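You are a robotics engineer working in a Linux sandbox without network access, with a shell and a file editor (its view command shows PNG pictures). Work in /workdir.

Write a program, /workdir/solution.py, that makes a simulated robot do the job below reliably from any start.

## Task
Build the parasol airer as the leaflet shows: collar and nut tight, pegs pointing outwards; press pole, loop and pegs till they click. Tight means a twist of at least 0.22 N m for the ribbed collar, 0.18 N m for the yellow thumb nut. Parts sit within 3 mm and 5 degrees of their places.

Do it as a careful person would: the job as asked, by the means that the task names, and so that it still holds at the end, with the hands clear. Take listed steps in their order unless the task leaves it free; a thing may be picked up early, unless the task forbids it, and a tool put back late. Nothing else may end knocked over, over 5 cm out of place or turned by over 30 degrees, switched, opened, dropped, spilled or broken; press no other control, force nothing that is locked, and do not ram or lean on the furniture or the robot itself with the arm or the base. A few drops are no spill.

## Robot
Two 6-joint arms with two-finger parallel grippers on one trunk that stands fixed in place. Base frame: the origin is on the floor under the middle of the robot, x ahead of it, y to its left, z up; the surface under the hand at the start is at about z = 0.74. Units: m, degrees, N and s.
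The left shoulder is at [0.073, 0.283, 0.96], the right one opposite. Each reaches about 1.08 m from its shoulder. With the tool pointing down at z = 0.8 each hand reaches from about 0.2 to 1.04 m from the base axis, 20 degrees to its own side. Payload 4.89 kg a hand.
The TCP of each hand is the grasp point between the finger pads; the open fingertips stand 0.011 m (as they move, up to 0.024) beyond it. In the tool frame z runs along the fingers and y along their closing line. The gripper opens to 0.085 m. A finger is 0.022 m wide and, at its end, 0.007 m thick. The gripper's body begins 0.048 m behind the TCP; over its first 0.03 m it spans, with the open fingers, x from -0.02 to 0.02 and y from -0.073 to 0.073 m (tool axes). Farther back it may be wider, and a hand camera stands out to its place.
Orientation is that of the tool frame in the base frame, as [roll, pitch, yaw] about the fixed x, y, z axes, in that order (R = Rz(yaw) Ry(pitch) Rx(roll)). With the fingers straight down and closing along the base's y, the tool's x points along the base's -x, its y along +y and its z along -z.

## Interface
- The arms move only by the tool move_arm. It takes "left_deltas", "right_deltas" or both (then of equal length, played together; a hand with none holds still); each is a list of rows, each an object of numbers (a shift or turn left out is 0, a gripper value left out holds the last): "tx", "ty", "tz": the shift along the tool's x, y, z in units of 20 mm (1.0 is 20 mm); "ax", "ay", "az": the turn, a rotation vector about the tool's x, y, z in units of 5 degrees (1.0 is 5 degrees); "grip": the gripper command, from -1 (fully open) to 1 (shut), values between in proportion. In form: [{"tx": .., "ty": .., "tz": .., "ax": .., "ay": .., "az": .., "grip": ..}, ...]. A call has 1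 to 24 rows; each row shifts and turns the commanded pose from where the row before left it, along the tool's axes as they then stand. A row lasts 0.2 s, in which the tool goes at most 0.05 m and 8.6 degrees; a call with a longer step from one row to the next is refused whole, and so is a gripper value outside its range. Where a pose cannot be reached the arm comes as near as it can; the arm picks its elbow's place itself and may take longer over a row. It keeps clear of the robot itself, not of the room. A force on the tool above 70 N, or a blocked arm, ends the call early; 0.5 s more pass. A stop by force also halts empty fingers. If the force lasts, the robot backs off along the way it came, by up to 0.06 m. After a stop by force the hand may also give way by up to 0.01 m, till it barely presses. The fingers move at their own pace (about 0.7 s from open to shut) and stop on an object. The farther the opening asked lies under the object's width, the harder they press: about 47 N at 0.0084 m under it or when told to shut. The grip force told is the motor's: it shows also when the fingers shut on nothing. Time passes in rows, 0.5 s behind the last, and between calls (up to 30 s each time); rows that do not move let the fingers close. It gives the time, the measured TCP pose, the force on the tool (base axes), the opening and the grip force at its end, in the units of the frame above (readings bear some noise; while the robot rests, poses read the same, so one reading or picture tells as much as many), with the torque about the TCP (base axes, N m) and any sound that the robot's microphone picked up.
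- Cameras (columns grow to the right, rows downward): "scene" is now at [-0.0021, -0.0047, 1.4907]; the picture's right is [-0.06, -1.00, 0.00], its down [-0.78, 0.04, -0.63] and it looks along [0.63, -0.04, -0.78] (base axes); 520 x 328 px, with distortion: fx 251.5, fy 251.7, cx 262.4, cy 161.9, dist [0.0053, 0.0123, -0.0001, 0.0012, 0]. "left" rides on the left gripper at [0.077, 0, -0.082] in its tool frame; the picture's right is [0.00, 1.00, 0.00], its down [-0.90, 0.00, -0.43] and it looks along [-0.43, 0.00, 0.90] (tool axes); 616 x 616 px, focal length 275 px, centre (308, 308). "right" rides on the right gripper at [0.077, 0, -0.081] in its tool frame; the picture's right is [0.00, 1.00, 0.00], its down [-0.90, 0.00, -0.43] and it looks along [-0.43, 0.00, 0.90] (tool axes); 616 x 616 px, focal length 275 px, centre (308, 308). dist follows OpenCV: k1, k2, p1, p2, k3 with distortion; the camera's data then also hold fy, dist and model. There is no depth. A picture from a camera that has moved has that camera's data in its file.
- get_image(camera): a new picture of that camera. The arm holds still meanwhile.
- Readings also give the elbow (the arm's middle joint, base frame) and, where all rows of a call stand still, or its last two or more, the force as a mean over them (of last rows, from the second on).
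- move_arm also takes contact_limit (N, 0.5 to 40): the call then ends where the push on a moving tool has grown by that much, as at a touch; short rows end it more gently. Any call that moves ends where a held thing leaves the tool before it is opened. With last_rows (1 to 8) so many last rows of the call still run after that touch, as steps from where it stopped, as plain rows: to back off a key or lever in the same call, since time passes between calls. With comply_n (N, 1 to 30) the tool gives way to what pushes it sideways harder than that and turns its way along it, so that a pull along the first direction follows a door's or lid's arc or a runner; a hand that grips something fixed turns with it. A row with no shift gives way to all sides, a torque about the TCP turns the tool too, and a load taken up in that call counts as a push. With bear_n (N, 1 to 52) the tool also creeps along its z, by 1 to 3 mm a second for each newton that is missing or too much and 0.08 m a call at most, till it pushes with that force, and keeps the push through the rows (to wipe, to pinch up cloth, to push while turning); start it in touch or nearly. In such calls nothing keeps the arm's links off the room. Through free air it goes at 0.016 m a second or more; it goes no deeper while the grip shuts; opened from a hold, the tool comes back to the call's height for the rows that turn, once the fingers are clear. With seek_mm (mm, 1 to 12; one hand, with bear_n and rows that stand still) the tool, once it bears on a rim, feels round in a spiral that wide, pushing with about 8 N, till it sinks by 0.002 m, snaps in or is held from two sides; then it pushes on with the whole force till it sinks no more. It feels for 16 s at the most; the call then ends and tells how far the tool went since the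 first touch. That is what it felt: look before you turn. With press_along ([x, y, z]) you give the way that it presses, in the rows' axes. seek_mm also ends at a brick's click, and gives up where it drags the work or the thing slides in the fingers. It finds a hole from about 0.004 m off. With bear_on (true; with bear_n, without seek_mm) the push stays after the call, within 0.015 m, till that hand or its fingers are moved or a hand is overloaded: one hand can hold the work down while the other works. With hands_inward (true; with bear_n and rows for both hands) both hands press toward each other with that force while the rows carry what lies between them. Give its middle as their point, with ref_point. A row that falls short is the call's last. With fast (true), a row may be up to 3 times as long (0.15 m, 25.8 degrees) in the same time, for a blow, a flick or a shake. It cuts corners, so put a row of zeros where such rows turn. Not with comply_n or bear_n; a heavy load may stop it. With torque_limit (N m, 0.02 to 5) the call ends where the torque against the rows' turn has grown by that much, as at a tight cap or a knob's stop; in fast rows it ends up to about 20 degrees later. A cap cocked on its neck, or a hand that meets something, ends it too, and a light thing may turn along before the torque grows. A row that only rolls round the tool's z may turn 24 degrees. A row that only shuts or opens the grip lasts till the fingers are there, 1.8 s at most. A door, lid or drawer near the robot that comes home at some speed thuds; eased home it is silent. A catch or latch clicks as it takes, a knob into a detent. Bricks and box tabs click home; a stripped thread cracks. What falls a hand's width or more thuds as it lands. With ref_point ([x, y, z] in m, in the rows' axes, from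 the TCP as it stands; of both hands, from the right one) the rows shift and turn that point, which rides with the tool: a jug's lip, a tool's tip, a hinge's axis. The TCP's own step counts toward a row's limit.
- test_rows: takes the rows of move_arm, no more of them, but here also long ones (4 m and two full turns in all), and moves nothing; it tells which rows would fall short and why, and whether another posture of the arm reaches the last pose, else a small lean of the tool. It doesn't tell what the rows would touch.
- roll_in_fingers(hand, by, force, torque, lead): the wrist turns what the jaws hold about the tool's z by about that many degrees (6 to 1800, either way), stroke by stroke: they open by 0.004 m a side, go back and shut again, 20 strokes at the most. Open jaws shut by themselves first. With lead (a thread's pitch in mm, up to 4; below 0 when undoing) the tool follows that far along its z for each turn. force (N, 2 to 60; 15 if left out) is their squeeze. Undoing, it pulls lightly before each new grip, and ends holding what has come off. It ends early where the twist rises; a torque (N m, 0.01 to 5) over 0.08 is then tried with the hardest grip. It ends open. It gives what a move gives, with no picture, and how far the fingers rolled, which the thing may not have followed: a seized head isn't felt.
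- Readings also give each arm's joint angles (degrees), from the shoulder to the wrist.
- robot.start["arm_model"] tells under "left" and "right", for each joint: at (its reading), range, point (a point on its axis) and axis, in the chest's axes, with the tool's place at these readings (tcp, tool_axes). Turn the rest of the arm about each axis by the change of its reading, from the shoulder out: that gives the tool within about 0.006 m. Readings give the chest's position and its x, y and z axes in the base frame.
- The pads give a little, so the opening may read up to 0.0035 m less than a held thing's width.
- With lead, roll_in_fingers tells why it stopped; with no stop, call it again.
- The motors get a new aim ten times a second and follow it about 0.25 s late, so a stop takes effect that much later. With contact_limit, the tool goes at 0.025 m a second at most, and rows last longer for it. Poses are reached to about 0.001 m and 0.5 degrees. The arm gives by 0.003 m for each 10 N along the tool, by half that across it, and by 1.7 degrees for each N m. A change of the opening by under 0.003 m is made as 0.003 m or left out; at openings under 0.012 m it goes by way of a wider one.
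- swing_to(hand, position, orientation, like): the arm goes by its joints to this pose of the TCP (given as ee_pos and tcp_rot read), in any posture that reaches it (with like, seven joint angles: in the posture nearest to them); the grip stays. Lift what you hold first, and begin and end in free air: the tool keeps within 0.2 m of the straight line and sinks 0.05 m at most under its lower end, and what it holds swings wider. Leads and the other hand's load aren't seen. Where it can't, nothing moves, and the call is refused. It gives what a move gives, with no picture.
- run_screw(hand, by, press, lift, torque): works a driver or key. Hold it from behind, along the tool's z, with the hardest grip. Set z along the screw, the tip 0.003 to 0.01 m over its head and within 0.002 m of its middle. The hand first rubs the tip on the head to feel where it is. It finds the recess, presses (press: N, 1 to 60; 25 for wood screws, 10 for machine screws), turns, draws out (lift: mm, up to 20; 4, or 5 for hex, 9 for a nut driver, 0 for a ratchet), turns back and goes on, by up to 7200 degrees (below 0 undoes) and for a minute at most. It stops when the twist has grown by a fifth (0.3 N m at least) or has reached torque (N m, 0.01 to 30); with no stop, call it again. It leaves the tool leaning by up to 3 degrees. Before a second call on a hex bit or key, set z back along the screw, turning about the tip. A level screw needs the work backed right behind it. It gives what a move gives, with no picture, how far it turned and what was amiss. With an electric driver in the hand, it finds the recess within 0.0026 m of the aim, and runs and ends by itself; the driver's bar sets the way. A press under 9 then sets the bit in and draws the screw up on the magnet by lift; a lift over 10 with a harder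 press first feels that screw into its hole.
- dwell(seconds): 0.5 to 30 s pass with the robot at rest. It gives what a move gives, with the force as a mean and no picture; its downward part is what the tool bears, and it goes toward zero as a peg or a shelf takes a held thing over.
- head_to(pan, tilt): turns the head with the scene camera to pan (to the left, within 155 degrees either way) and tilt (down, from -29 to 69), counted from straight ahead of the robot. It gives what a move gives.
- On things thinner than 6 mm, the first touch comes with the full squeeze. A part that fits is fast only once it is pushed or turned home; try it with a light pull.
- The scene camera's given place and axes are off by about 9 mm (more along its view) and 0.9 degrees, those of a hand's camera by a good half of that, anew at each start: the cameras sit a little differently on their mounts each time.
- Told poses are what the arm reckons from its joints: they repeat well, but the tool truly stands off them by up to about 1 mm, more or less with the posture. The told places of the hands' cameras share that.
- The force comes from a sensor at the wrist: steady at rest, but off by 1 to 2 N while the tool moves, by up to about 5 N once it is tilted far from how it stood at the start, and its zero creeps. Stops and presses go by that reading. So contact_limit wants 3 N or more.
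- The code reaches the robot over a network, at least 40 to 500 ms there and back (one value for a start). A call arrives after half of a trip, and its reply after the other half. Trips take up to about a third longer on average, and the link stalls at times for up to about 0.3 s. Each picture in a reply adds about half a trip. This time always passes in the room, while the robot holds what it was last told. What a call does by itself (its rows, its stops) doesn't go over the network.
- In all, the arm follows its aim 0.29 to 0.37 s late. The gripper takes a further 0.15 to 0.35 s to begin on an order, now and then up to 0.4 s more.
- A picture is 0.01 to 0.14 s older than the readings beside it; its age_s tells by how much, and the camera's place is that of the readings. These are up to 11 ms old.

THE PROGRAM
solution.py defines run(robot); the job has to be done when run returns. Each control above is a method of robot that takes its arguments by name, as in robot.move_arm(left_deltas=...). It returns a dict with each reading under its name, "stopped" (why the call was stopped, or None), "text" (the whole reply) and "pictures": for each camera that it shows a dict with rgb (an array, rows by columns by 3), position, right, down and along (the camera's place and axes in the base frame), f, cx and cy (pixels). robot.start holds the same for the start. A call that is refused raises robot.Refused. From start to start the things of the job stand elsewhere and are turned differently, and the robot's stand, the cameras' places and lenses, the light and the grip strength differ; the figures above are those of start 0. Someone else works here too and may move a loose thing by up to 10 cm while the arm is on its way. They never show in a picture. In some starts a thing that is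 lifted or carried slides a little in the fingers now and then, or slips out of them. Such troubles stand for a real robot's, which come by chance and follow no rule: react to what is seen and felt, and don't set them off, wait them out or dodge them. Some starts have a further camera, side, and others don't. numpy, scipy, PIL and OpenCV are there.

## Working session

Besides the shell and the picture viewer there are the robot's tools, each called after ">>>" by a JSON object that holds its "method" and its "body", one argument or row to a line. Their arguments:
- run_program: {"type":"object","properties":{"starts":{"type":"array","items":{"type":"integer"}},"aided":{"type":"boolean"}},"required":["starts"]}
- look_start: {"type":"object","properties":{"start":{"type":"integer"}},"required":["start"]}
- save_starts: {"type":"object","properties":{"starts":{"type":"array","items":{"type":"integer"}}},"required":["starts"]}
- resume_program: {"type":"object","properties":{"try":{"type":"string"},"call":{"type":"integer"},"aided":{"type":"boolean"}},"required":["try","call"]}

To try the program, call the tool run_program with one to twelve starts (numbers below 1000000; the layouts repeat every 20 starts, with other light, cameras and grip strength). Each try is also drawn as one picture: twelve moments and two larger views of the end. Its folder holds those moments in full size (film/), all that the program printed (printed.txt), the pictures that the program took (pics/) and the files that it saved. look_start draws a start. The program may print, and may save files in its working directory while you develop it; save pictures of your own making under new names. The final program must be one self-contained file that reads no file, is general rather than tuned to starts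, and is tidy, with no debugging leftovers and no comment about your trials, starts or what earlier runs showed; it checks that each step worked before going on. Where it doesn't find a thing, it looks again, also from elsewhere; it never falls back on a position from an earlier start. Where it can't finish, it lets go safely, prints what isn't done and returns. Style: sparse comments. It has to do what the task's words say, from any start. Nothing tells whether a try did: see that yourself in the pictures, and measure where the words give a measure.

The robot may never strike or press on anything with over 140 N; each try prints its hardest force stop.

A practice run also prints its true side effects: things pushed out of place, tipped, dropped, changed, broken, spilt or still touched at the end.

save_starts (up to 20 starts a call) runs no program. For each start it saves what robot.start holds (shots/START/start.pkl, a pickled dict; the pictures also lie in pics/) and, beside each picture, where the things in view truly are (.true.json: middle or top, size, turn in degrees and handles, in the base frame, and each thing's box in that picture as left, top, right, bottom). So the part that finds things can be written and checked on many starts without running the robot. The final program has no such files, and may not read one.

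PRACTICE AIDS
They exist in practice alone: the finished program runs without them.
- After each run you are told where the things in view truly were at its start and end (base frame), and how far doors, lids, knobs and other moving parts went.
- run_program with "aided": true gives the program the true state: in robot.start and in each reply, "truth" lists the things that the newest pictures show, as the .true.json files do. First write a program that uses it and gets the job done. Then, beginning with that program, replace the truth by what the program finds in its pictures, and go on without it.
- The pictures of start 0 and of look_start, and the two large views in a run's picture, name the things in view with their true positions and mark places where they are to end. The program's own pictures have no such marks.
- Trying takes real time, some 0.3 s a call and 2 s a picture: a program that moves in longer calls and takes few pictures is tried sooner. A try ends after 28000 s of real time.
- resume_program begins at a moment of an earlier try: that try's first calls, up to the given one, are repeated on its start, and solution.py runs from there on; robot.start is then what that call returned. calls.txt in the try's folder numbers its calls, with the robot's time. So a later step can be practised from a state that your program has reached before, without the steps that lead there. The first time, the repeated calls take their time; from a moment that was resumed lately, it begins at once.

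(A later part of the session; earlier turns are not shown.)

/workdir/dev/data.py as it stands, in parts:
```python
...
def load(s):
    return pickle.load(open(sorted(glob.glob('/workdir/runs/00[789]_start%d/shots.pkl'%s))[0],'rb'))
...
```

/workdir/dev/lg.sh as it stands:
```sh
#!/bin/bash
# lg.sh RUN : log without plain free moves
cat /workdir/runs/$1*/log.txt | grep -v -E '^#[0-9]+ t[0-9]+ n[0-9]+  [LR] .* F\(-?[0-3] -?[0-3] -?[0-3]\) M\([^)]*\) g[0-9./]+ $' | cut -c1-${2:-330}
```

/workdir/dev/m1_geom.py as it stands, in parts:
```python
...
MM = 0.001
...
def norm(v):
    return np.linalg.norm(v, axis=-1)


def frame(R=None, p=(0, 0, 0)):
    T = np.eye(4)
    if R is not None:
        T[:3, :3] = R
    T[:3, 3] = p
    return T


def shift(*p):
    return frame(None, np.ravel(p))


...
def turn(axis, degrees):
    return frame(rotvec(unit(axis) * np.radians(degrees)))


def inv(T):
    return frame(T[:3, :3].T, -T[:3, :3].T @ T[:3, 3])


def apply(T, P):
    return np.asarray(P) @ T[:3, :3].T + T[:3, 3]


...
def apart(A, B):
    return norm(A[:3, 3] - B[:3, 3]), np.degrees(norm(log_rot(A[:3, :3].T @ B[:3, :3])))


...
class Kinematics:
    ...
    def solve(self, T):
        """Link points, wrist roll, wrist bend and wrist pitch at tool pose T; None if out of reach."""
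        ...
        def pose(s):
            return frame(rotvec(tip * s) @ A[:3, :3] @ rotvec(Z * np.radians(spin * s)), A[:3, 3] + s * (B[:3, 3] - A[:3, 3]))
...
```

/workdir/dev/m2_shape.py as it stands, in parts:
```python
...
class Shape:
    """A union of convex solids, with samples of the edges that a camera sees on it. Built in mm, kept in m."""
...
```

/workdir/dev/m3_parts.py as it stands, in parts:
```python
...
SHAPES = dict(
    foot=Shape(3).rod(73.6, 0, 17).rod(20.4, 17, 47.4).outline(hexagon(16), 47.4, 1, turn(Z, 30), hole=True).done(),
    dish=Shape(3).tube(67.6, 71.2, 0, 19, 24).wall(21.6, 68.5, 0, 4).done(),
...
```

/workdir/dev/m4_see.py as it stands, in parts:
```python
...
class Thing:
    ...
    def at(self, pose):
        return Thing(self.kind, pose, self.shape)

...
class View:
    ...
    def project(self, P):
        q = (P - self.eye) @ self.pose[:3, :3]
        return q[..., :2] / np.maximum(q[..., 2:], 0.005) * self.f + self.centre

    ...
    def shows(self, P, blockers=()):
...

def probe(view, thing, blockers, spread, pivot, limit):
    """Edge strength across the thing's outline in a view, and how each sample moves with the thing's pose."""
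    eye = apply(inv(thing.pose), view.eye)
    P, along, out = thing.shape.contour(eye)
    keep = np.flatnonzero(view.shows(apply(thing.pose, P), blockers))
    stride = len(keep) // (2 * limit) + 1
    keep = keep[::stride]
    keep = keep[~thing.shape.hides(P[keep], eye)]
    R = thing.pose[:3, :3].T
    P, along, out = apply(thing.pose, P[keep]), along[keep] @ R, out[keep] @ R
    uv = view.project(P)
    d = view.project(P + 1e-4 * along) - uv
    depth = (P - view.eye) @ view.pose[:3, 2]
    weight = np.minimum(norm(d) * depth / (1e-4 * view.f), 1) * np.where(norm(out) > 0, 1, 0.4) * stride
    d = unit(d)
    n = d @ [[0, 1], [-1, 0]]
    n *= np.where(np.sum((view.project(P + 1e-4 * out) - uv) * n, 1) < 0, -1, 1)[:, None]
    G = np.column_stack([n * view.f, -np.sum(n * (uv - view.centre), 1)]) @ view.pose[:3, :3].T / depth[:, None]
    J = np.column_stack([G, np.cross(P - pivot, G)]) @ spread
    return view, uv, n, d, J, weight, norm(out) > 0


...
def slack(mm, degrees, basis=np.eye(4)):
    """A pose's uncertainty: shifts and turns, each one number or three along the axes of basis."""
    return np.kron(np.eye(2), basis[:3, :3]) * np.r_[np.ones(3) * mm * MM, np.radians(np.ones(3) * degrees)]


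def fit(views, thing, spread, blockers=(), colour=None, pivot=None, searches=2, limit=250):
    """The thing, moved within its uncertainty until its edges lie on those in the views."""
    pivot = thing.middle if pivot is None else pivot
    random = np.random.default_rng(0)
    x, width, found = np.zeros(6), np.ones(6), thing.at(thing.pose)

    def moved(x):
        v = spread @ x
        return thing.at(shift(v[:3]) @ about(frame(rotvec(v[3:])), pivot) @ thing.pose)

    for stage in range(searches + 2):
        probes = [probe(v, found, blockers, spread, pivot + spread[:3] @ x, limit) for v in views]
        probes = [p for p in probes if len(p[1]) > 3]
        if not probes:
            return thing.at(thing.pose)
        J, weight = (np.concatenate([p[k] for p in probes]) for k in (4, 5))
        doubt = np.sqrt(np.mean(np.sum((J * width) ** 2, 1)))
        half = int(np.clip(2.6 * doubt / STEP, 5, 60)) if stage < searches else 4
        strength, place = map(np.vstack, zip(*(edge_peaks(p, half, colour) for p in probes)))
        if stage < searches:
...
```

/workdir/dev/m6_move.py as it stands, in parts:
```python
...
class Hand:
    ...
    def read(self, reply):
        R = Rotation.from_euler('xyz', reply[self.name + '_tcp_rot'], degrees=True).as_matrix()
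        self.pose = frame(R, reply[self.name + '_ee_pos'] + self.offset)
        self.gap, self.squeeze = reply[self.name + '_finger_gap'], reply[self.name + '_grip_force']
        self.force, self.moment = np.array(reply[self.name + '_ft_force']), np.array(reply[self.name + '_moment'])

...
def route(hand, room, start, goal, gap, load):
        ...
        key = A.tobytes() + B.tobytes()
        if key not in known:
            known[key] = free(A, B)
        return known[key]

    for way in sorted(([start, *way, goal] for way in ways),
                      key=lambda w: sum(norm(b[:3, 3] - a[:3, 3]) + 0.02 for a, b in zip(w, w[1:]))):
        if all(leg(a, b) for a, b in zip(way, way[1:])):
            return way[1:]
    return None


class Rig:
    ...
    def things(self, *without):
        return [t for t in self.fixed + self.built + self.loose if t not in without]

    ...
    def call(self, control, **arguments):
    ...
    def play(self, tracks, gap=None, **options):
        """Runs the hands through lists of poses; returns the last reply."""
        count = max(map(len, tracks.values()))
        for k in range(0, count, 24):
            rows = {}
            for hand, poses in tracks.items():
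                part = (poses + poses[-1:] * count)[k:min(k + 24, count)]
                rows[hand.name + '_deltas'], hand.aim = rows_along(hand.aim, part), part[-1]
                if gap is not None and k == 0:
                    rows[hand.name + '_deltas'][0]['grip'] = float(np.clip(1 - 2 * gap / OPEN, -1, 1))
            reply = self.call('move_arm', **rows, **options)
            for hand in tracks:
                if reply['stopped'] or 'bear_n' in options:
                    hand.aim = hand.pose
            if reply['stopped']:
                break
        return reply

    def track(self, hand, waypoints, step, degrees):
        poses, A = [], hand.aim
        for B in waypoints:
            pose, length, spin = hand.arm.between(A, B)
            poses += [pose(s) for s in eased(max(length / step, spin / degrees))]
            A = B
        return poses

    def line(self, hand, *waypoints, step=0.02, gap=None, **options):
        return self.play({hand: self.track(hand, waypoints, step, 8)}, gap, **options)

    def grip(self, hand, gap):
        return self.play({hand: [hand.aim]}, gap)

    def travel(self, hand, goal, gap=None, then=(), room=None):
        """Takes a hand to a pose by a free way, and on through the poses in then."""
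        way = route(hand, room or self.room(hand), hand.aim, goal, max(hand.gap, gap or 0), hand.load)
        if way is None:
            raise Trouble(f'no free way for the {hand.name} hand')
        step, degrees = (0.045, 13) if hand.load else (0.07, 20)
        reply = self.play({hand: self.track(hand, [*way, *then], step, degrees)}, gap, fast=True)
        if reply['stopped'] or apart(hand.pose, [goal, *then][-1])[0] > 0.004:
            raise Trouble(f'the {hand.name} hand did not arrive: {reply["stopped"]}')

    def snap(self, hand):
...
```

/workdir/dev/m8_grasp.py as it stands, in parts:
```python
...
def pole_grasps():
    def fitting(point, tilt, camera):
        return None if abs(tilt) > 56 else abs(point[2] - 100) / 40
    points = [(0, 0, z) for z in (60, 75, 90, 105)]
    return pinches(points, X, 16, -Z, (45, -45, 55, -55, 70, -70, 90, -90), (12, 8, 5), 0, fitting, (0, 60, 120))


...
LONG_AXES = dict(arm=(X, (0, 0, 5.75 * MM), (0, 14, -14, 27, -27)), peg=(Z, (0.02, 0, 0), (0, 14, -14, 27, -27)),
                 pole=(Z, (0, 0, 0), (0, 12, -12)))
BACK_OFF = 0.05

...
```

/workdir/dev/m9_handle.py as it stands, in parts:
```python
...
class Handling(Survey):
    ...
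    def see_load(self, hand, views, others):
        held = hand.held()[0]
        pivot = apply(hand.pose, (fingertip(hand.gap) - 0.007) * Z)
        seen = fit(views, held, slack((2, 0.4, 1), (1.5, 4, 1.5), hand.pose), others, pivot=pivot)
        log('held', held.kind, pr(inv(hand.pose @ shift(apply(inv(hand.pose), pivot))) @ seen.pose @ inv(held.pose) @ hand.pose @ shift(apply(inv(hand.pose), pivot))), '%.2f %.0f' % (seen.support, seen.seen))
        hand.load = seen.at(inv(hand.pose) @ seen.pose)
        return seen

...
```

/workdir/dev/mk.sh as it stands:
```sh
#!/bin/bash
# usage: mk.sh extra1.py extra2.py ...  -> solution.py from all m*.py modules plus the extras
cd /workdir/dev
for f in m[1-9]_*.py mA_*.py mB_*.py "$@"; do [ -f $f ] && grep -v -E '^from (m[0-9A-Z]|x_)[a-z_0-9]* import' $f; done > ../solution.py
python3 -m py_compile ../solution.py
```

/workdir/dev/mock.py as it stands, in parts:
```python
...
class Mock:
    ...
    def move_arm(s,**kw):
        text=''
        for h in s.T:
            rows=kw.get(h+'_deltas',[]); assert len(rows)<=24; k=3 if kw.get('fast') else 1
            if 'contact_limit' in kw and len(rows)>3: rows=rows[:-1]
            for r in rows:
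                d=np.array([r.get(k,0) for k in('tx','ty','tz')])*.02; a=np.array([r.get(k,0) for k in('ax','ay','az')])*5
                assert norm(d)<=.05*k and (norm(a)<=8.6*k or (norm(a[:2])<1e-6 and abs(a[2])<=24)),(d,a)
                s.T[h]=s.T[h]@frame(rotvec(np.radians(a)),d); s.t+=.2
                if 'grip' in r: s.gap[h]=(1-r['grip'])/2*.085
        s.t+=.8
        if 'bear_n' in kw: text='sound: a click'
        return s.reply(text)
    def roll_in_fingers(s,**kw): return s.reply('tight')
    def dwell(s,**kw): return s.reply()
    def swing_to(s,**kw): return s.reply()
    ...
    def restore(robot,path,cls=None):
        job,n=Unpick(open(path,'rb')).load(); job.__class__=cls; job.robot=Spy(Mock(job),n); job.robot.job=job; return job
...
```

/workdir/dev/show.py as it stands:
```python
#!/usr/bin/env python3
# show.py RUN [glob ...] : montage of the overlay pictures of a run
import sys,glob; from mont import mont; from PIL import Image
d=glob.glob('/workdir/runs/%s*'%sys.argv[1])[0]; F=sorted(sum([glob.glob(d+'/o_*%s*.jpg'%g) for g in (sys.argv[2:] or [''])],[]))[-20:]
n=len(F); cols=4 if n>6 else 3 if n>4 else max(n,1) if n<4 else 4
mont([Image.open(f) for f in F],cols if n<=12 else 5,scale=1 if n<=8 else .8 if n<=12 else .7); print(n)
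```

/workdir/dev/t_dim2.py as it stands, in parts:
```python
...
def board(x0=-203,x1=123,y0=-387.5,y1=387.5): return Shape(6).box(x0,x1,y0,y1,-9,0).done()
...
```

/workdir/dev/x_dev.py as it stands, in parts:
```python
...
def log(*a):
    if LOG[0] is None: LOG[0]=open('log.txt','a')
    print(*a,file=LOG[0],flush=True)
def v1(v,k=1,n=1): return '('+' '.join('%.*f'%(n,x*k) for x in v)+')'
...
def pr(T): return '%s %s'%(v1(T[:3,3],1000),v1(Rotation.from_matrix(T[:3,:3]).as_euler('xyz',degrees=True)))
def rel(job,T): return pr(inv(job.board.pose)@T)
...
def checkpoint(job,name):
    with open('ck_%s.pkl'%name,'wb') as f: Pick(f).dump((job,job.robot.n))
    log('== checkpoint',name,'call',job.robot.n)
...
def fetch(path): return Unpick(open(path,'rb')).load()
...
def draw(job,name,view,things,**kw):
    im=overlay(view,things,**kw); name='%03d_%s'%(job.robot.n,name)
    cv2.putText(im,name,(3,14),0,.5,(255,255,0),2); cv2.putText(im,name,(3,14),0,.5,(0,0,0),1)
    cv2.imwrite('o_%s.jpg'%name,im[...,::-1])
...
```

```bash
cd /workdir/dev
python3 - <<'E'
s=open('m4_see.py').read()
s=s.replace("def probe(view, thing, blockers, spread, pivot, limit):","def probe(view, thing, blockers, spread, pivot, limit, near=np.inf):")
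s=s.replace("""    keep = np.flatnonzero(view.shows(apply(thing.pose, P), blockers))
""","""    keep = np.flatnonzero(norm(apply(thing.pose, P) - pivot) < near)
    keep = keep[view.shows(apply(thing.pose, P[keep]), blockers)]
""")
s=s.replace("searches=2, limit=250):\n    \"\"\"The thing, moved within its uncertainty until its edges lie on those in the views.","searches=2, limit=250, near=np.inf):\n    \"\"\"The thing, moved within its uncertainty until its edges (those near the pivot) lie on those in the views.")
s=s.replace("pivot + spread[:3] @ x, limit) for v","pivot + spread[:3] @ x, limit, near) for v")
open('m4_see.py','w').write(s)
s=open('m3_parts.py').read()
s=s.replace("foot=Shape(3).rod","foot=Shape(2).rod")
open('m3_parts.py','w').write(s)
s=open('m8_grasp.py').read()
s=s.replace("(12, 8, 5), 0, fitting","(6, 3, 0), 0, fitting").replace(""",
                 pole=(Z, (0, 0, 0), (0, 12, -12)))""",")")
open('m8_grasp.py','w').write(s)
s=open('m6_move.py').read()
s=s.replace("""            for hand in tracks:
                if reply['stopped'] or 'bear_n' in options:
                    hand.aim = hand.pose
            if reply['stopped']:
                break
        return reply
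""","""            if reply['stopped'] or 'bear_n' in options:
                for hand in tracks:
                    self.rest(hand)
                break
        return reply

    def rest(self, hand):
        \"\"\"Makes the pose that a hand has its commanded one.\"\"\"
        self.call('swing_to', hand=hand.name, position=(hand.pose[:3, 3] - hand.offset).tolist(),
                  orientation=Rotation.from_matrix(hand.pose[:3, :3]).as_euler('xyz', degrees=True).tolist())
        hand.aim = hand.pose
""")
s=s.replace("""        poses, A = [], hand.aim
""","""        poses, A = [], hand.aim if apart(hand.aim, hand.pose)[0] < 0.002 else hand.pose
""")
open('m6_move.py','w').write(s)
E
cat > mA_build.py <<'E'
from m9_handle import *


# ---------------------------------------------------------------- putting the airer together

def up(mm):
    return shift(0, 0, mm * MM)


class Joint:
    """How a part goes onto its host (mm): seat and turn step on it, the height where they first meet, and what to look at."""

    def __init__(self, host, seat, step, lead, hover, mark, near):
        self.host, self.seat, self.step, self.lead, self.hover = host, seat, step, lead, hover
        self.mark, self.near = np.array(mark) * MM, near * MM


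JOINTS = dict(
    dish=Joint('foot', up(17.5), 15, 30, 45, (0, 0, 47), 80),
    gasket=Joint('foot', up(21.3), 15, 26, 40, (0, 0, 47), 30),
    collar=Joint('foot', up(26), 15, 21, 35, (0, 0, 47), 30),
    pole=Joint('foot', up(17.5) @ turn(Z, 30), 60, 30, 44, (0, 0, 47), 23),
    hub=Joint('pole', up(136.3), 60, 24, 78, (0, 0, 165), 50),
    arm=Joint('hub', up(22.2) @ shift(0.01925, 0, 0), 60, 17, 28, (0, 0, 22), 40),
    disc=Joint('pole', up(170), 15, 35, 45, (0, 0, 185), 50),
    nut=Joint('pole', up(179), 15, 26, 36, (0, 0, 190), 30),
    loop=Joint('pole', up(195), 60, 10, 24, (0, 0, 195), 20),
    peg=Joint('arm', up(11.5) @ shift(0.108, 0, 0), 360, 9.5, 22, (108, 0, 12), 35))


def difference(a, b, basis, point):
    C = frame(basis[:3, :3], point)
    return pr(inv(C) @ b @ inv(a) @ C)


class Airer(Handling):
    def fitted(self, kind):
        return [t for t in self.built if t.kind == kind]

    def places(self, kind):
        """The free places for a kind of part, each with its host."""
        joint = JOINTS[kind]
        places = [(host, host.pose @ turn(Z, spin) @ joint.seat) for host in self.fitted(joint.host) for spin in range(0, 360, joint.step)]
        return [(host, T) for host, T in places if all(norm(t.middle - t.at(T).middle) > 0.03 for t in self.fitted(kind))]

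    def hover(self, hold, host):
        """Holds the part over its place and looks at both; returns the place as it is seen."""
        hand, joint = hold.hand, JOINTS[hold.hand.load.kind]
        self.travel(hand, up(joint.hover) @ hold.part @ inv(hand.load.pose))
        view, mark = self.snap(hand), apply(host.pose, joint.mark)
        held = self.see_load(hand, [view], self.things())
        spread = slack((1.5, 1.5, 0.3), (0.2, 0.2, 2.5 if joint.step == 60 else 0.1))
        seen = fit([view], host, spread, self.things(host) + [held], pivot=mark, near=joint.near)
        log('goal', difference(host.pose, seen.pose, self.board.pose, mark), '%.2f %.0f' % (seen.support, seen.seen))
        draw(self, 'hover_' + held.kind, view, [held, seen], box=(*view.project(hold.part[:3, 3] + (joint.hover + joint.lead) / 2 * MM * Z), 90))
        return seen.pose @ inv(host.pose) @ hold.part

    def height(self, hand, goal):
        return (hand.held()[0].pose[2, 3] - goal[2, 3]) / MM

    def lower(self, hand, goal, limit=7, end=-5):
        """Lowers the part onto its place until it bears on something; returns how high it still is."""
        T, joint = goal @ inv(hand.load.pose), JOINTS[hand.load.kind]
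        self.line(hand, up(joint.hover - 5) @ T, step=0.01)
        heights = [joint.hover - 5]
        while heights[-1] > end:
            heights.append(heights[-1] - (2 if heights[-1] < joint.lead + 3 else 4))
        self.play({hand: [up(z) @ T for z in heights[1:]]}, contact_limit=limit)
        log('lowered to %.1f' % self.height(hand, goal))
        return self.height(hand, goal)

    def seek(self, hand, goal, reach=2.5):
        self.play({hand: [hand.aim] * 2}, bear_n=10, seek_mm=reach, press_along=(-hand.aim[2, :3]).tolist())
        log('sought to %.1f' % self.height(hand, goal), v1((hand.held()[0].pose - goal)[:2, 3], 1000))
        return self.height(hand, goal)

    def press(self, hand, limit):
        """Pushes straight down, harder step by step, until there is a click; says whether there was."""
        start, free = hand.aim, hand.force[2]
        for depth in range(3, 33, 3):
            if 'snap' in self.play({hand: [up(1.5 - depth) @ start, up(-depth) @ start]})['text']:
                return True
            if hand.force[2] - free > limit:
                break
        return False

    def screw(self, hand, pitch, twist):
        for _ in range(5):
            reply = self.call('roll_in_fingers', hand=hand.name, by=1500, lead=pitch, torque=0.07, force=20)
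            self.rest(hand)
            if 'stopped' in reply['text']:
                break
        if hand.arm.solve(hand.pose)['roll'] < -100:
            self.line(hand, hand.aim @ turn(Z, -60))
        free = hand.moment[2]
        self.grip(hand, 0)
        for _ in range(20):
            self.play({hand: [hand.aim @ turn(Z, 3)]})
            log('twist %.2f' % (hand.moment[2] - free))
            if hand.moment[2] - free > twist:
                return

    def let_go(self, hold, pose):
        hand = hold.hand
        thing, hand.load = hand.load.at(pose), None
        self.grip(hand, hold.opening)
        self.built.append(thing)
        self.line(hand, hand.pose @ shift(0, 0, -BACK_OFF))
        view = self.snap(hand)
        seen = fit([view], thing, slack(1, 1.5), self.things(thing))
        log('after', thing.kind, rel(self, seen.pose), '%.2f' % seen.support)
        draw(self, 'after_' + thing.kind, view, [seen])
        return seen
E
cat > e5.py <<'E'
def put(s,kind,**kw):
    P=s.places(kind); hold=s.fetch(kind,[T for _,T in P]); host=[h for h,T in P if T is hold.part][0]
    goal=s.hover(hold,host); left=s.lower(hold.hand,goal,**kw)
    if left>JOINTS[kind].lead-6: left=s.seek(hold.hand,goal)
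    return hold,goal,left
@guarded
def run(robot):
    s=restore(robot,'/workdir/runs/016_start9/ck_collar.pkl',Airer); R=s.right
    D=s.board.pose@inv(s.built[0].pose)
    for t in s.built: t.pose=D@t.pose
    hold,goal,left=put(s,'pole'); h=hold.hand
    assert s.press(h,50)
    s.let_go(hold,goal)
    checkpoint(s,'pole')
    hold,goal,left=put(s,'hub'); assert left<4
    s.let_go(hold,goal)
    checkpoint(s,'hub')
    for k in range(6):
        hold,goal,left=put(s,'arm'); assert left<4
        s.let_go(hold,goal)
        checkpoint(s,'arm%d'%k)
E
sed -i "s/        if 'bear_n' in kw: text='sound: a click'/        text='heard: snap'/; s/return s.reply('tight')/return s.reply('stopped')/" mock.py
./mk.sh x_dev.py e5.py; python3 mock.py; grep -E "plan|Error|Trouble" /tmp/log.txt | cut -c1-330
```

```text
EXC Trouble('the left hand did not arrive: None')
mock ok 21s
plan pole (-165.0 100.0 20.0) (90.0 -30.0 0.0) left 1.19 o32 (-155.0 11.0 37.3) (-144.8 -29.8 70.7) | left 2.20 o26 (-10.0 17.3 106.5) (180.0 55.0 120.0)
plan hub (-75.8 -123.2 0.0) (0.0 -0.0 -132.4) right 0.05 o73 (-75.8 -123.2 27.8) (-180.0 -0.0 -142.4) | right 0.00 o67 (-0.0 0.0 181.6) (-180.0 0.0 -160.0)
plan arm (-15.1 361.2 18.6) (0.3 -0.3 -0.0) left 0.13 o26 (14.8 361.1 42.0) (179.7 0.3 180.0) | left 0.48 o20 (42.7 -24.6 199.2) (180.0 0.0 150.0)
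plan arm (-15.2 324.4 18.9) (1.1 -0.2 -0.0) left 0.14 o26 (14.8 324.0 42.3) (178.9 0.2 180.0) | left 0.48 o20 (42.7 24.6 199.2) (180.0 0.0 -150.0)
plan arm (-15.2 250.6 18.9) (0.1 -0.2 -0.0) left 0.15 o26 (14.7 250.5 42.2) (179.9 0.2 180.0) | left 0.49 o20 (0.0 -49.2 199.2) (180.0 0.0 90.0)
    raise Trouble(f'the {hand.name} hand did not arrive: {reply["stopped"]}')
sol.Trouble: the left hand did not arrive: None
```

```bash
cd /workdir/dev; python3 - <<'E'
s=open('mock.py').read()
s=s.replace("        return s.reply(text)\n","        r=s.reply(text)\n        if 'contact_limit' in kw and len(kw.get('left_deltas',kw.get('right_deltas')))>3: r['stopped']='touch'\n        return r\n")
open('mock.py','w').write(s)
E
python3 mock.py; grep -E "plan|Error|Trouble" /tmp/log.txt | cut -c1-330 | tail -3
```

```text
EXC Trouble('no free way for the right hand')
mock ok 39s
plan arm (133.1 119.7 9.6) (1.7 4.6 164.5) right 0.59 o26 (110.1 126.8 33.9) (178.3 -4.6 -15.5) | right 0.58 o20 (-35.7 20.6 202.2) (180.0 0.0 -30.0)
    raise Trouble(f'no free way for the {hand.name} hand')
sol.Trouble: no free way for the right hand
```

```bash
cd /workdir/dev; python3 - <<'E'
s=open('m6_move.py').read()
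s=s.replace("""            return way[1:]
    return None
""","""            return way[1:]
    log('no route', ends, pr(start), pr(goal))
    return None
""")
open('m6_move.py','w').write(s)
E
./mk.sh x_dev.py e5.py; python3 mock.py; grep -B4 -E "no route" /tmp/log.txt | cut -c1-330 | tail -6
```

```text
EXC Trouble('no free way for the right hand')
mock ok 37s
#163 t127 n5  L p(0.0 49.2 246.2) e(0.0 -0.0 0.0) 0.0 F(0 0 0) M(0.00 0.00 0.00) g20.0/30 heard: snap
after arm (0.0 19.2 176.0) (0.0 0.0 90.0) 0.60
plan arm (133.1 119.7 9.6) (1.7 4.6 164.5) right 0.59 o26 (110.1 126.8 33.9) (178.3 -4.6 -15.5) | right 0.58 o20 (-35.7 20.6 202.2) (180.0 0.0 -30.0)
#165 t129 n8  L p(-99.8 420.0 270.0) e(0.0 0.0 0.0) 0.0 F(0 0 0) M(0.00 0.00 0.00) g20.0/30 heard: snap
no route [np.float64(0.02), np.float64(-0.001866058886051178)] (485.3 -410.7 1018.6) (-180.0 0.0 -180.0) (692.1 138.6 832.4) (178.3 -4.6 -15.5)
```

```bash
cd /workdir/dev; sed -i 's/max(hand.gap, gap or 0), hand.load/gap or hand.gap, hand.load/' m6_move.py; ./mk.sh x_dev.py e5.py; python3 mock.py; grep -E "plan|Error|Trouble" /tmp/log.txt | cut -c1-430 | tail -2
```

```text
EXC Trouble('no free way for the right hand')
mock ok 37s
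    raise Trouble(f'no free way for the {hand.name} hand')
sol.Trouble: no free way for the right hand
```

>>> {"method": "resume_program", "body": {
  "try": "016_start9",
  "call": 82
}}

```text
start 9: the program ran to its end; ended at 415 s after 94 calls; force stops 0; side effects: none; picture: runs/017_start9/film.png
truly, at the start (base frame, m): drip dish middle [0.62, -0.285, 0.758], turned -90.0 degrees; dish gasket middle [0.485, -0.335, 0.761], turned -90.0 degrees; slotted hub middle [0.509, -0.114, 0.76], turned -72.0 degrees; airer arm middle [0.625, 0.372, 0.77], turned 0.0 degrees; airer arm middle [0.625, 0.335, 0.77], turned 0.0 degrees; airer arm middle [0.422, 0.261, 0.755], turned 105.0 degrees; airer arm middle [0.625, 0.261, 0.77], turned 0.0 degrees; airer arm middle [0.625, 0.224, 0.77], turned 0.0 degrees; airer arm middle [0.666, 0.145, 0.756], turned 165.0 degrees; clamp disc middle [0.417, -0.24, 0.761], turned -90.0 degrees; ribbed collar middle [0.49, -0.245, 0.757], turned -90.0 degrees; six-sided pole middle [0.42, 0.007, 0.769], turned 97.0 degrees; clip-on peg middle [0.521, 0.229, 0.756], turned 164.0 degrees; clip-on peg middle [0.488, 0.362, 0.756], turned 67.0 degrees; clip-on peg middle [0.477, 0.298, 0.795], turned -180.0 degrees; clip-on peg middle [0.477, 0.26, 0.795], turned -180.0 degrees
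truly, at the end (base frame, m): drip dish middle [0.584, 0.01, 0.776], turned -91.0 degrees; dish gasket middle [0.586, 0.011, 0.772], turned -90.0 degrees; slotted hub middle [0.585, 0.01, 0.915], turned -89.0 degrees; airer arm middle [0.651, -0.026, 0.922], turned -29.0 degrees; airer arm middle [0.65, 0.049, 0.921], turned 31.0 degrees; airer arm middle [0.422, 0.261, 0.755], turned 105.0 degrees; airer arm middle [0.586, -0.064, 0.925], turned -90.0 degrees; airer arm middle [0.584, 0.085, 0.925], turned 91.0 degrees; airer arm middle [0.665, 0.145, 0.756], turned 165.0 degrees; clamp disc middle [0.417, -0.24, 0.761], turned -90.0 degrees; ribbed collar middle [0.585, 0.01, 0.783], turned -98.0 degrees; six-sided pole middle [0.585, 0.01, 0.87], turned -30.0 degrees; clip-on peg middle [0.521, 0.229, 0.756], turned 164.0 degrees; clip-on peg middle [0.488, 0.362, 0.756], turned 67.0 degrees; clip-on peg middle [0.477, 0.298, 0.795], turned -180.0 degrees; clip-on peg middle [0.477, 0.26, 0.795], turned -180.0 degrees
EXC Trouble('no free way for the right hand')
```

```bash
cd /workdir; sed -i "s/ | cut -c1/ | grep -v -E 'swing_to|^pre |^== ' | sed -E 's\/ J\\\\[.*reach\/\/; s\/^(plan [a-z]+) .*\/\\\\1\/' | cut -c1/" dev/lg.sh; cat dev/lg.sh | tail -1; dev/lg.sh 017 200; dev/show.py 017 hover
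```

```text
cat /workdir/runs/$1*/log.txt | grep -v -E '^#[0-9]+ t[0-9]+ n[0-9]+  [LR] .* F\(-?[0-3] -?[0-3] -?[0-3]\) M\([^)]*\) g[0-9./]+ $' | grep -v -E 'swing_to|^pre |^== ' | sed -E 's/ J\[.*reach//; s/^(plan [a-z]+) .*/\1/' | cut -c1-${2:-330}
plan pole
held pole (-0.5 -0.0 -0.1) (0.1 -1.2 0.4) 0.72 98
goal (1.0 -0.9 0.1) (0.0 0.0 0.1) 0.65 54
#92 t252 n20 contact_limit=7 L p(-9.5 16.6 108.1) e(-0.4 0.1 6.7) 0.6 F(-0 1 -1) M(-0.19 -0.08 0.08) g16.1/37 row 20 (left hand): TOUCH
lowered to 1.8
#96 t255 n2  L p(-10.0 17.1 107.6) e(-0.5 0.5 5.6) 0.6 F(-1 1 11) M(-0.32 -0.16 0.10) g16.1/37 
#98 t256 n2  L p(-10.3 16.9 107.3) e(-0.8 0.3 8.3) 0.9 F(-2 4 18) M(-0.36 -0.20 0.09) g16.1/37 
#100 t258 n2  L p(-10.1 17.5 106.2) e(-0.6 0.9 10.2) 1.1 F(-3 4 23) M(-0.35 -0.10 0.09) g16.1/37 heard: snap
#102 t260 n1  L p(-9.7 17.5 106.3) e(-0.2 0.9 10.3) 1.2 F(-0 0 -1) M(-0.11 -0.05 0.13) g26.5/0 
after pole (0.9 -1.2 18.0) (-0.5 0.4 89.9) 0.67
plan hub
held hub (0.2 0.0 0.3) (-0.1 -0.0 -0.1) 0.76 194
goal (-1.6 2.4 -0.0) (0.0 0.0 -0.0) 0.54 39
#114 t285 n24 contact_limit=7 R p(-0.3 1.5 183.2) e(0.1 -0.1 0.2) 0.2 F(-0 -0 0) M(0.03 -0.03 -0.01) g57.3/36 
#115 t286 n3 contact_limit=7 R p(-0.1 1.9 182.3) e(0.3 0.3 5.3) 0.2 F(0 -0 2) M(0.05 0.02 0.00) g57.3/37 row 3 (right hand): TOUCH
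lowered to 0.3
after hub (-0.4 1.7 154.4) (-0.0 0.3 -150.0) 0.77
plan arm
held arm (1.0 -0.0 0.9) (0.2 6.4 0.1) 0.61 89
goal (0.6 -1.3 0.1) (-0.0 -0.0 -0.1) 0.72 161
#129 t318 n13 contact_limit=7 L p(43.4 -23.8 219.7) e(1.7 0.1 24.4) 0.5 F(-0 -0 1) M(0.04 -0.01 0.05) g9.9/37 row 4 (left hand): TOUCH
lowered to 19.3
#131 t325 n2 bear_n=10 seek_mm=2.5 press_along=[ 0.12 -0.01  0.99] L p(41.7 -24.2 200.3) e(-1.7 -0.4 -19.4) 3.3 F(0 -1 2) M(0.13 0.03 0.03) g9.9/37 the left tool went since the first touch: [-0.0018, 
sought to 1.6 (-1.1 0.2)
after arm (16.1 -9.3 176.1) (-0.2 0.9 -29.4) 0.55
plan arm
held arm (0.2 -0.0 0.3) (0.1 2.7 0.0) 0.57 82
goal (0.7 -1.5 0.2) (0.0 0.0 -0.0) 0.66 141
#144 t352 n13 contact_limit=7 L p(42.1 24.7 200.6) e(-0.1 0.4 5.8) 0.2 F(0 -1 1) M(0.04 0.06 0.04) g9.9/37 row 13 (left hand): TOUCH
lowered to 0.7
after arm (16.4 9.7 175.8) (-0.1 -0.1 30.4) 0.49
plan arm
held arm (0.9 -0.0 0.5) (0.1 0.5 0.0) 0.67 76
goal (0.6 -1.2 0.2) (-0.0 0.0 1.8) 0.62 140
#158 t382 n13 contact_limit=7 L p(1.5 -49.3 200.9) e(-0.2 0.4 5.8) 0.2 F(-0 -1 2) M(0.17 -0.01 0.03) g9.9/36 row 13 (left hand): TOUCH
lowered to 0.9
after arm (0.4 -18.7 176.2) (0.8 0.2 -89.9) 0.50
plan arm
held arm (-0.9 -0.1 0.2) (-0.1 0.7 0.1) 0.65 80
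goal (0.6 -1.2 0.3) (0.0 0.0 0.4) 0.61 113
#171 t406 n13 contact_limit=7 L p(-1.0 48.5 200.3) e(-0.6 -0.0 5.5) 0.6 F(-0 0 2) M(-0.08 -0.02 0.02) g9.9/36 row 13 (left hand): TOUCH
lowered to 0.8
after arm (0.1 20.0 176.2) (0.4 -0.1 90.7) 0.65
plan arm
no route [np.float64(0.02), np.float64(0.008790912598371507)] (485.3 -410.7 1018.6) (-180.0 0.0 -180.0) (692.1 138.6 832.4) (178.3 -4.6 -15.5)
Traceback (most recent call last):
  File "solution.py", line 1676, in run
    try: f(robot)
         ~^^^^^^^
  File "solution.py", line 1698, in run
    hold,goal,left=put(s,'arm'); assert left<4
                   ~~~^^^^^^^^^
  File "solution.py", line 1681, in put
    P=s.places(kind); hold=s.fetch(kind,[T for _,T in P]); host=[h for h,T in P if T is hold.part][0]
                           ~~~~~~~^^^^^^^^^^^^^^^^^^^^^^^
  File "solution.py", line 1475, in fetch
    self.pick(holds[0], thing)
    ~~~~~~~~~^^^^^^^^^^^^^^^^^
  File "solution.py", line 1434, in pick
    self.travel(hand, hold.tool @ shift(0, 0, -BACK_OFF), hold.opening)
    ~~~~~~~~~~~^^^^^^^^^^^^^^^^^^^^^^^^^^^^^^^^^^^^^^^^^^^^^^^^^^^^^^^^
  File "solution.py", line 1138, in travel
    raise Trouble(f'no free way for the {hand.name} hand')
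<run_path>.Trouble: no free way for the right hand

6
```

```bash
cd /workdir; ls -la dev; wc -l dev/*.py; ls runs
```

```text
total 232
drwxr-xr-x 2 agent agent  4096 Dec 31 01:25 .
drwxr-xr-x 8 agent agent  4096 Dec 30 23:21 ..
-rw-r--r-- 1 agent agent  1186 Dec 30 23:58 cal_1.pkl
-rw-r--r-- 1 agent agent  1186 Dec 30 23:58 cal_10.pkl
-rw-r--r-- 1 agent agent  1186 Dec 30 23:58 cal_11.pkl
-rw-r--r-- 1 agent agent  1186 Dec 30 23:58 cal_12.pkl
-rw-r--r-- 1 agent agent  1186 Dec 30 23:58 cal_13.pkl
-rw-r--r-- 1 agent agent  1186 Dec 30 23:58 cal_14.pkl
-rw-r--r-- 1 agent agent  1186 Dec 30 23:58 cal_15.pkl
-rw-r--r-- 1 agent agent  1186 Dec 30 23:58 cal_16.pkl
-rw-r--r-- 1 agent agent  1186 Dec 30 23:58 cal_2.pkl
-rw-r--r-- 1 agent agent  1186 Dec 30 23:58 cal_3.pkl
-rw-r--r-- 1 agent agent  1186 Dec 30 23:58 cal_4.pkl
-rw-r--r-- 1 agent agent  1186 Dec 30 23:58 cal_5.pkl
-rw-r--r-- 1 agent agent  1186 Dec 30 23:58 cal_6.pkl
-rw-r--r-- 1 agent agent  1186 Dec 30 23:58 cal_7.pkl
-rw-r--r-- 1 agent agent  1186 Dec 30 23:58 cal_8.pkl
-rw-r--r-- 1 agent agent  1186 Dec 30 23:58 cal_9.pkl
-rw-r--r-- 1 agent agent  2824 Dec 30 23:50 data.py
-rw-r--r-- 1 agent agent   930 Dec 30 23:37 e3.py
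-rw-r--r-- 1 agent agent   304 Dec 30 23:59 e4.py
-rw-r--r-- 1 agent agent   805 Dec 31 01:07 e5.py
-rw-r--r-- 1 agent agent  1217 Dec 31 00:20 e6.py
-rwxr-xr-x 1 agent agent   293 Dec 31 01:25 lg.sh
-rw-r--r-- 1 agent agent  5321 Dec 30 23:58 m1_geom.py
-rw-r--r-- 1 agent agent  7363 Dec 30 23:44 m2_shape.py
-rw-r--r-- 1 agent agent  5089 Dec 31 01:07 m3_parts.py
-rw-r--r-- 1 agent agent 12772 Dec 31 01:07 m4_see.py
-rw-r--r-- 1 agent agent 12694 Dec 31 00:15 m5_find.py
-rw-r--r-- 1 agent agent 10673 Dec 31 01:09 m6_move.py
-rw-r--r-- 1 agent agent  2954 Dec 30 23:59 m7_survey.py
-rw-r--r-- 1 agent agent  7753 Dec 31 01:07 m8_grasp.py
-rw-r--r-- 1 agent agent  6570 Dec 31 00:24 m9_handle.py
-rw-r--r-- 1 agent agent  5323 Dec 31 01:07 mA_build.py
-rw-r--r-- 1 agent agent  1438 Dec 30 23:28 meas.py
-rwxr-xr-x 1 agent agent   295 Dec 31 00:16 mk.sh
-rw-r--r-- 1 agent agent  3008 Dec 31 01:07 mock.py
-rw-r--r-- 1 agent agent   491 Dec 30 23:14 mont.py
-rwxr-xr-x 1 agent agent   460 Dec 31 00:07 show.py
-rw-r--r-- 1 agent agent   809 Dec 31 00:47 t.py
-rw-r--r-- 1 agent agent  3485 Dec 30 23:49 t_dim2.py
-rw-r--r-- 1 agent agent  1242 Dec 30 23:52 t_find.py
-rw-r--r-- 1 agent agent  5347 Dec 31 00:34 x_dev.py
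   46 dev/data.py
   20 dev/e3.py
    7 dev/e4.py
   21 dev/e5.py
   24 dev/e6.py
  163 dev/m1_geom.py
  150 dev/m2_shape.py
  118 dev/m3_parts.py
  262 dev/m4_see.py
  239 dev/m5_find.py
  230 dev/m6_move.py
   51 dev/m7_survey.py
  153 dev/m8_grasp.py
  120 dev/m9_handle.py
  113 dev/mA_build.py
   27 dev/meas.py
   50 dev/mock.py
   10 dev/mont.py
    6 dev/show.py
   11 dev/t.py
   60 dev/t_dim2.py
   19 dev/t_find.py
   89 dev/x_dev.py
 1989 total
002_start1
003_start0
004_start0
005_start0
006_start0
007_start1
007_start2
007_start3
007_start8
008_start10
008_start11
008_start12
008_start13
008_start14
008_start15
008_start16
008_start4
008_start5
008_start6
008_start7
008_start9
009_start0
009_start17
009_start19
009_start9
010_start9
011_start9
012_start9
013_start9
014_start9
015_start9
016_start9
017_start9
```

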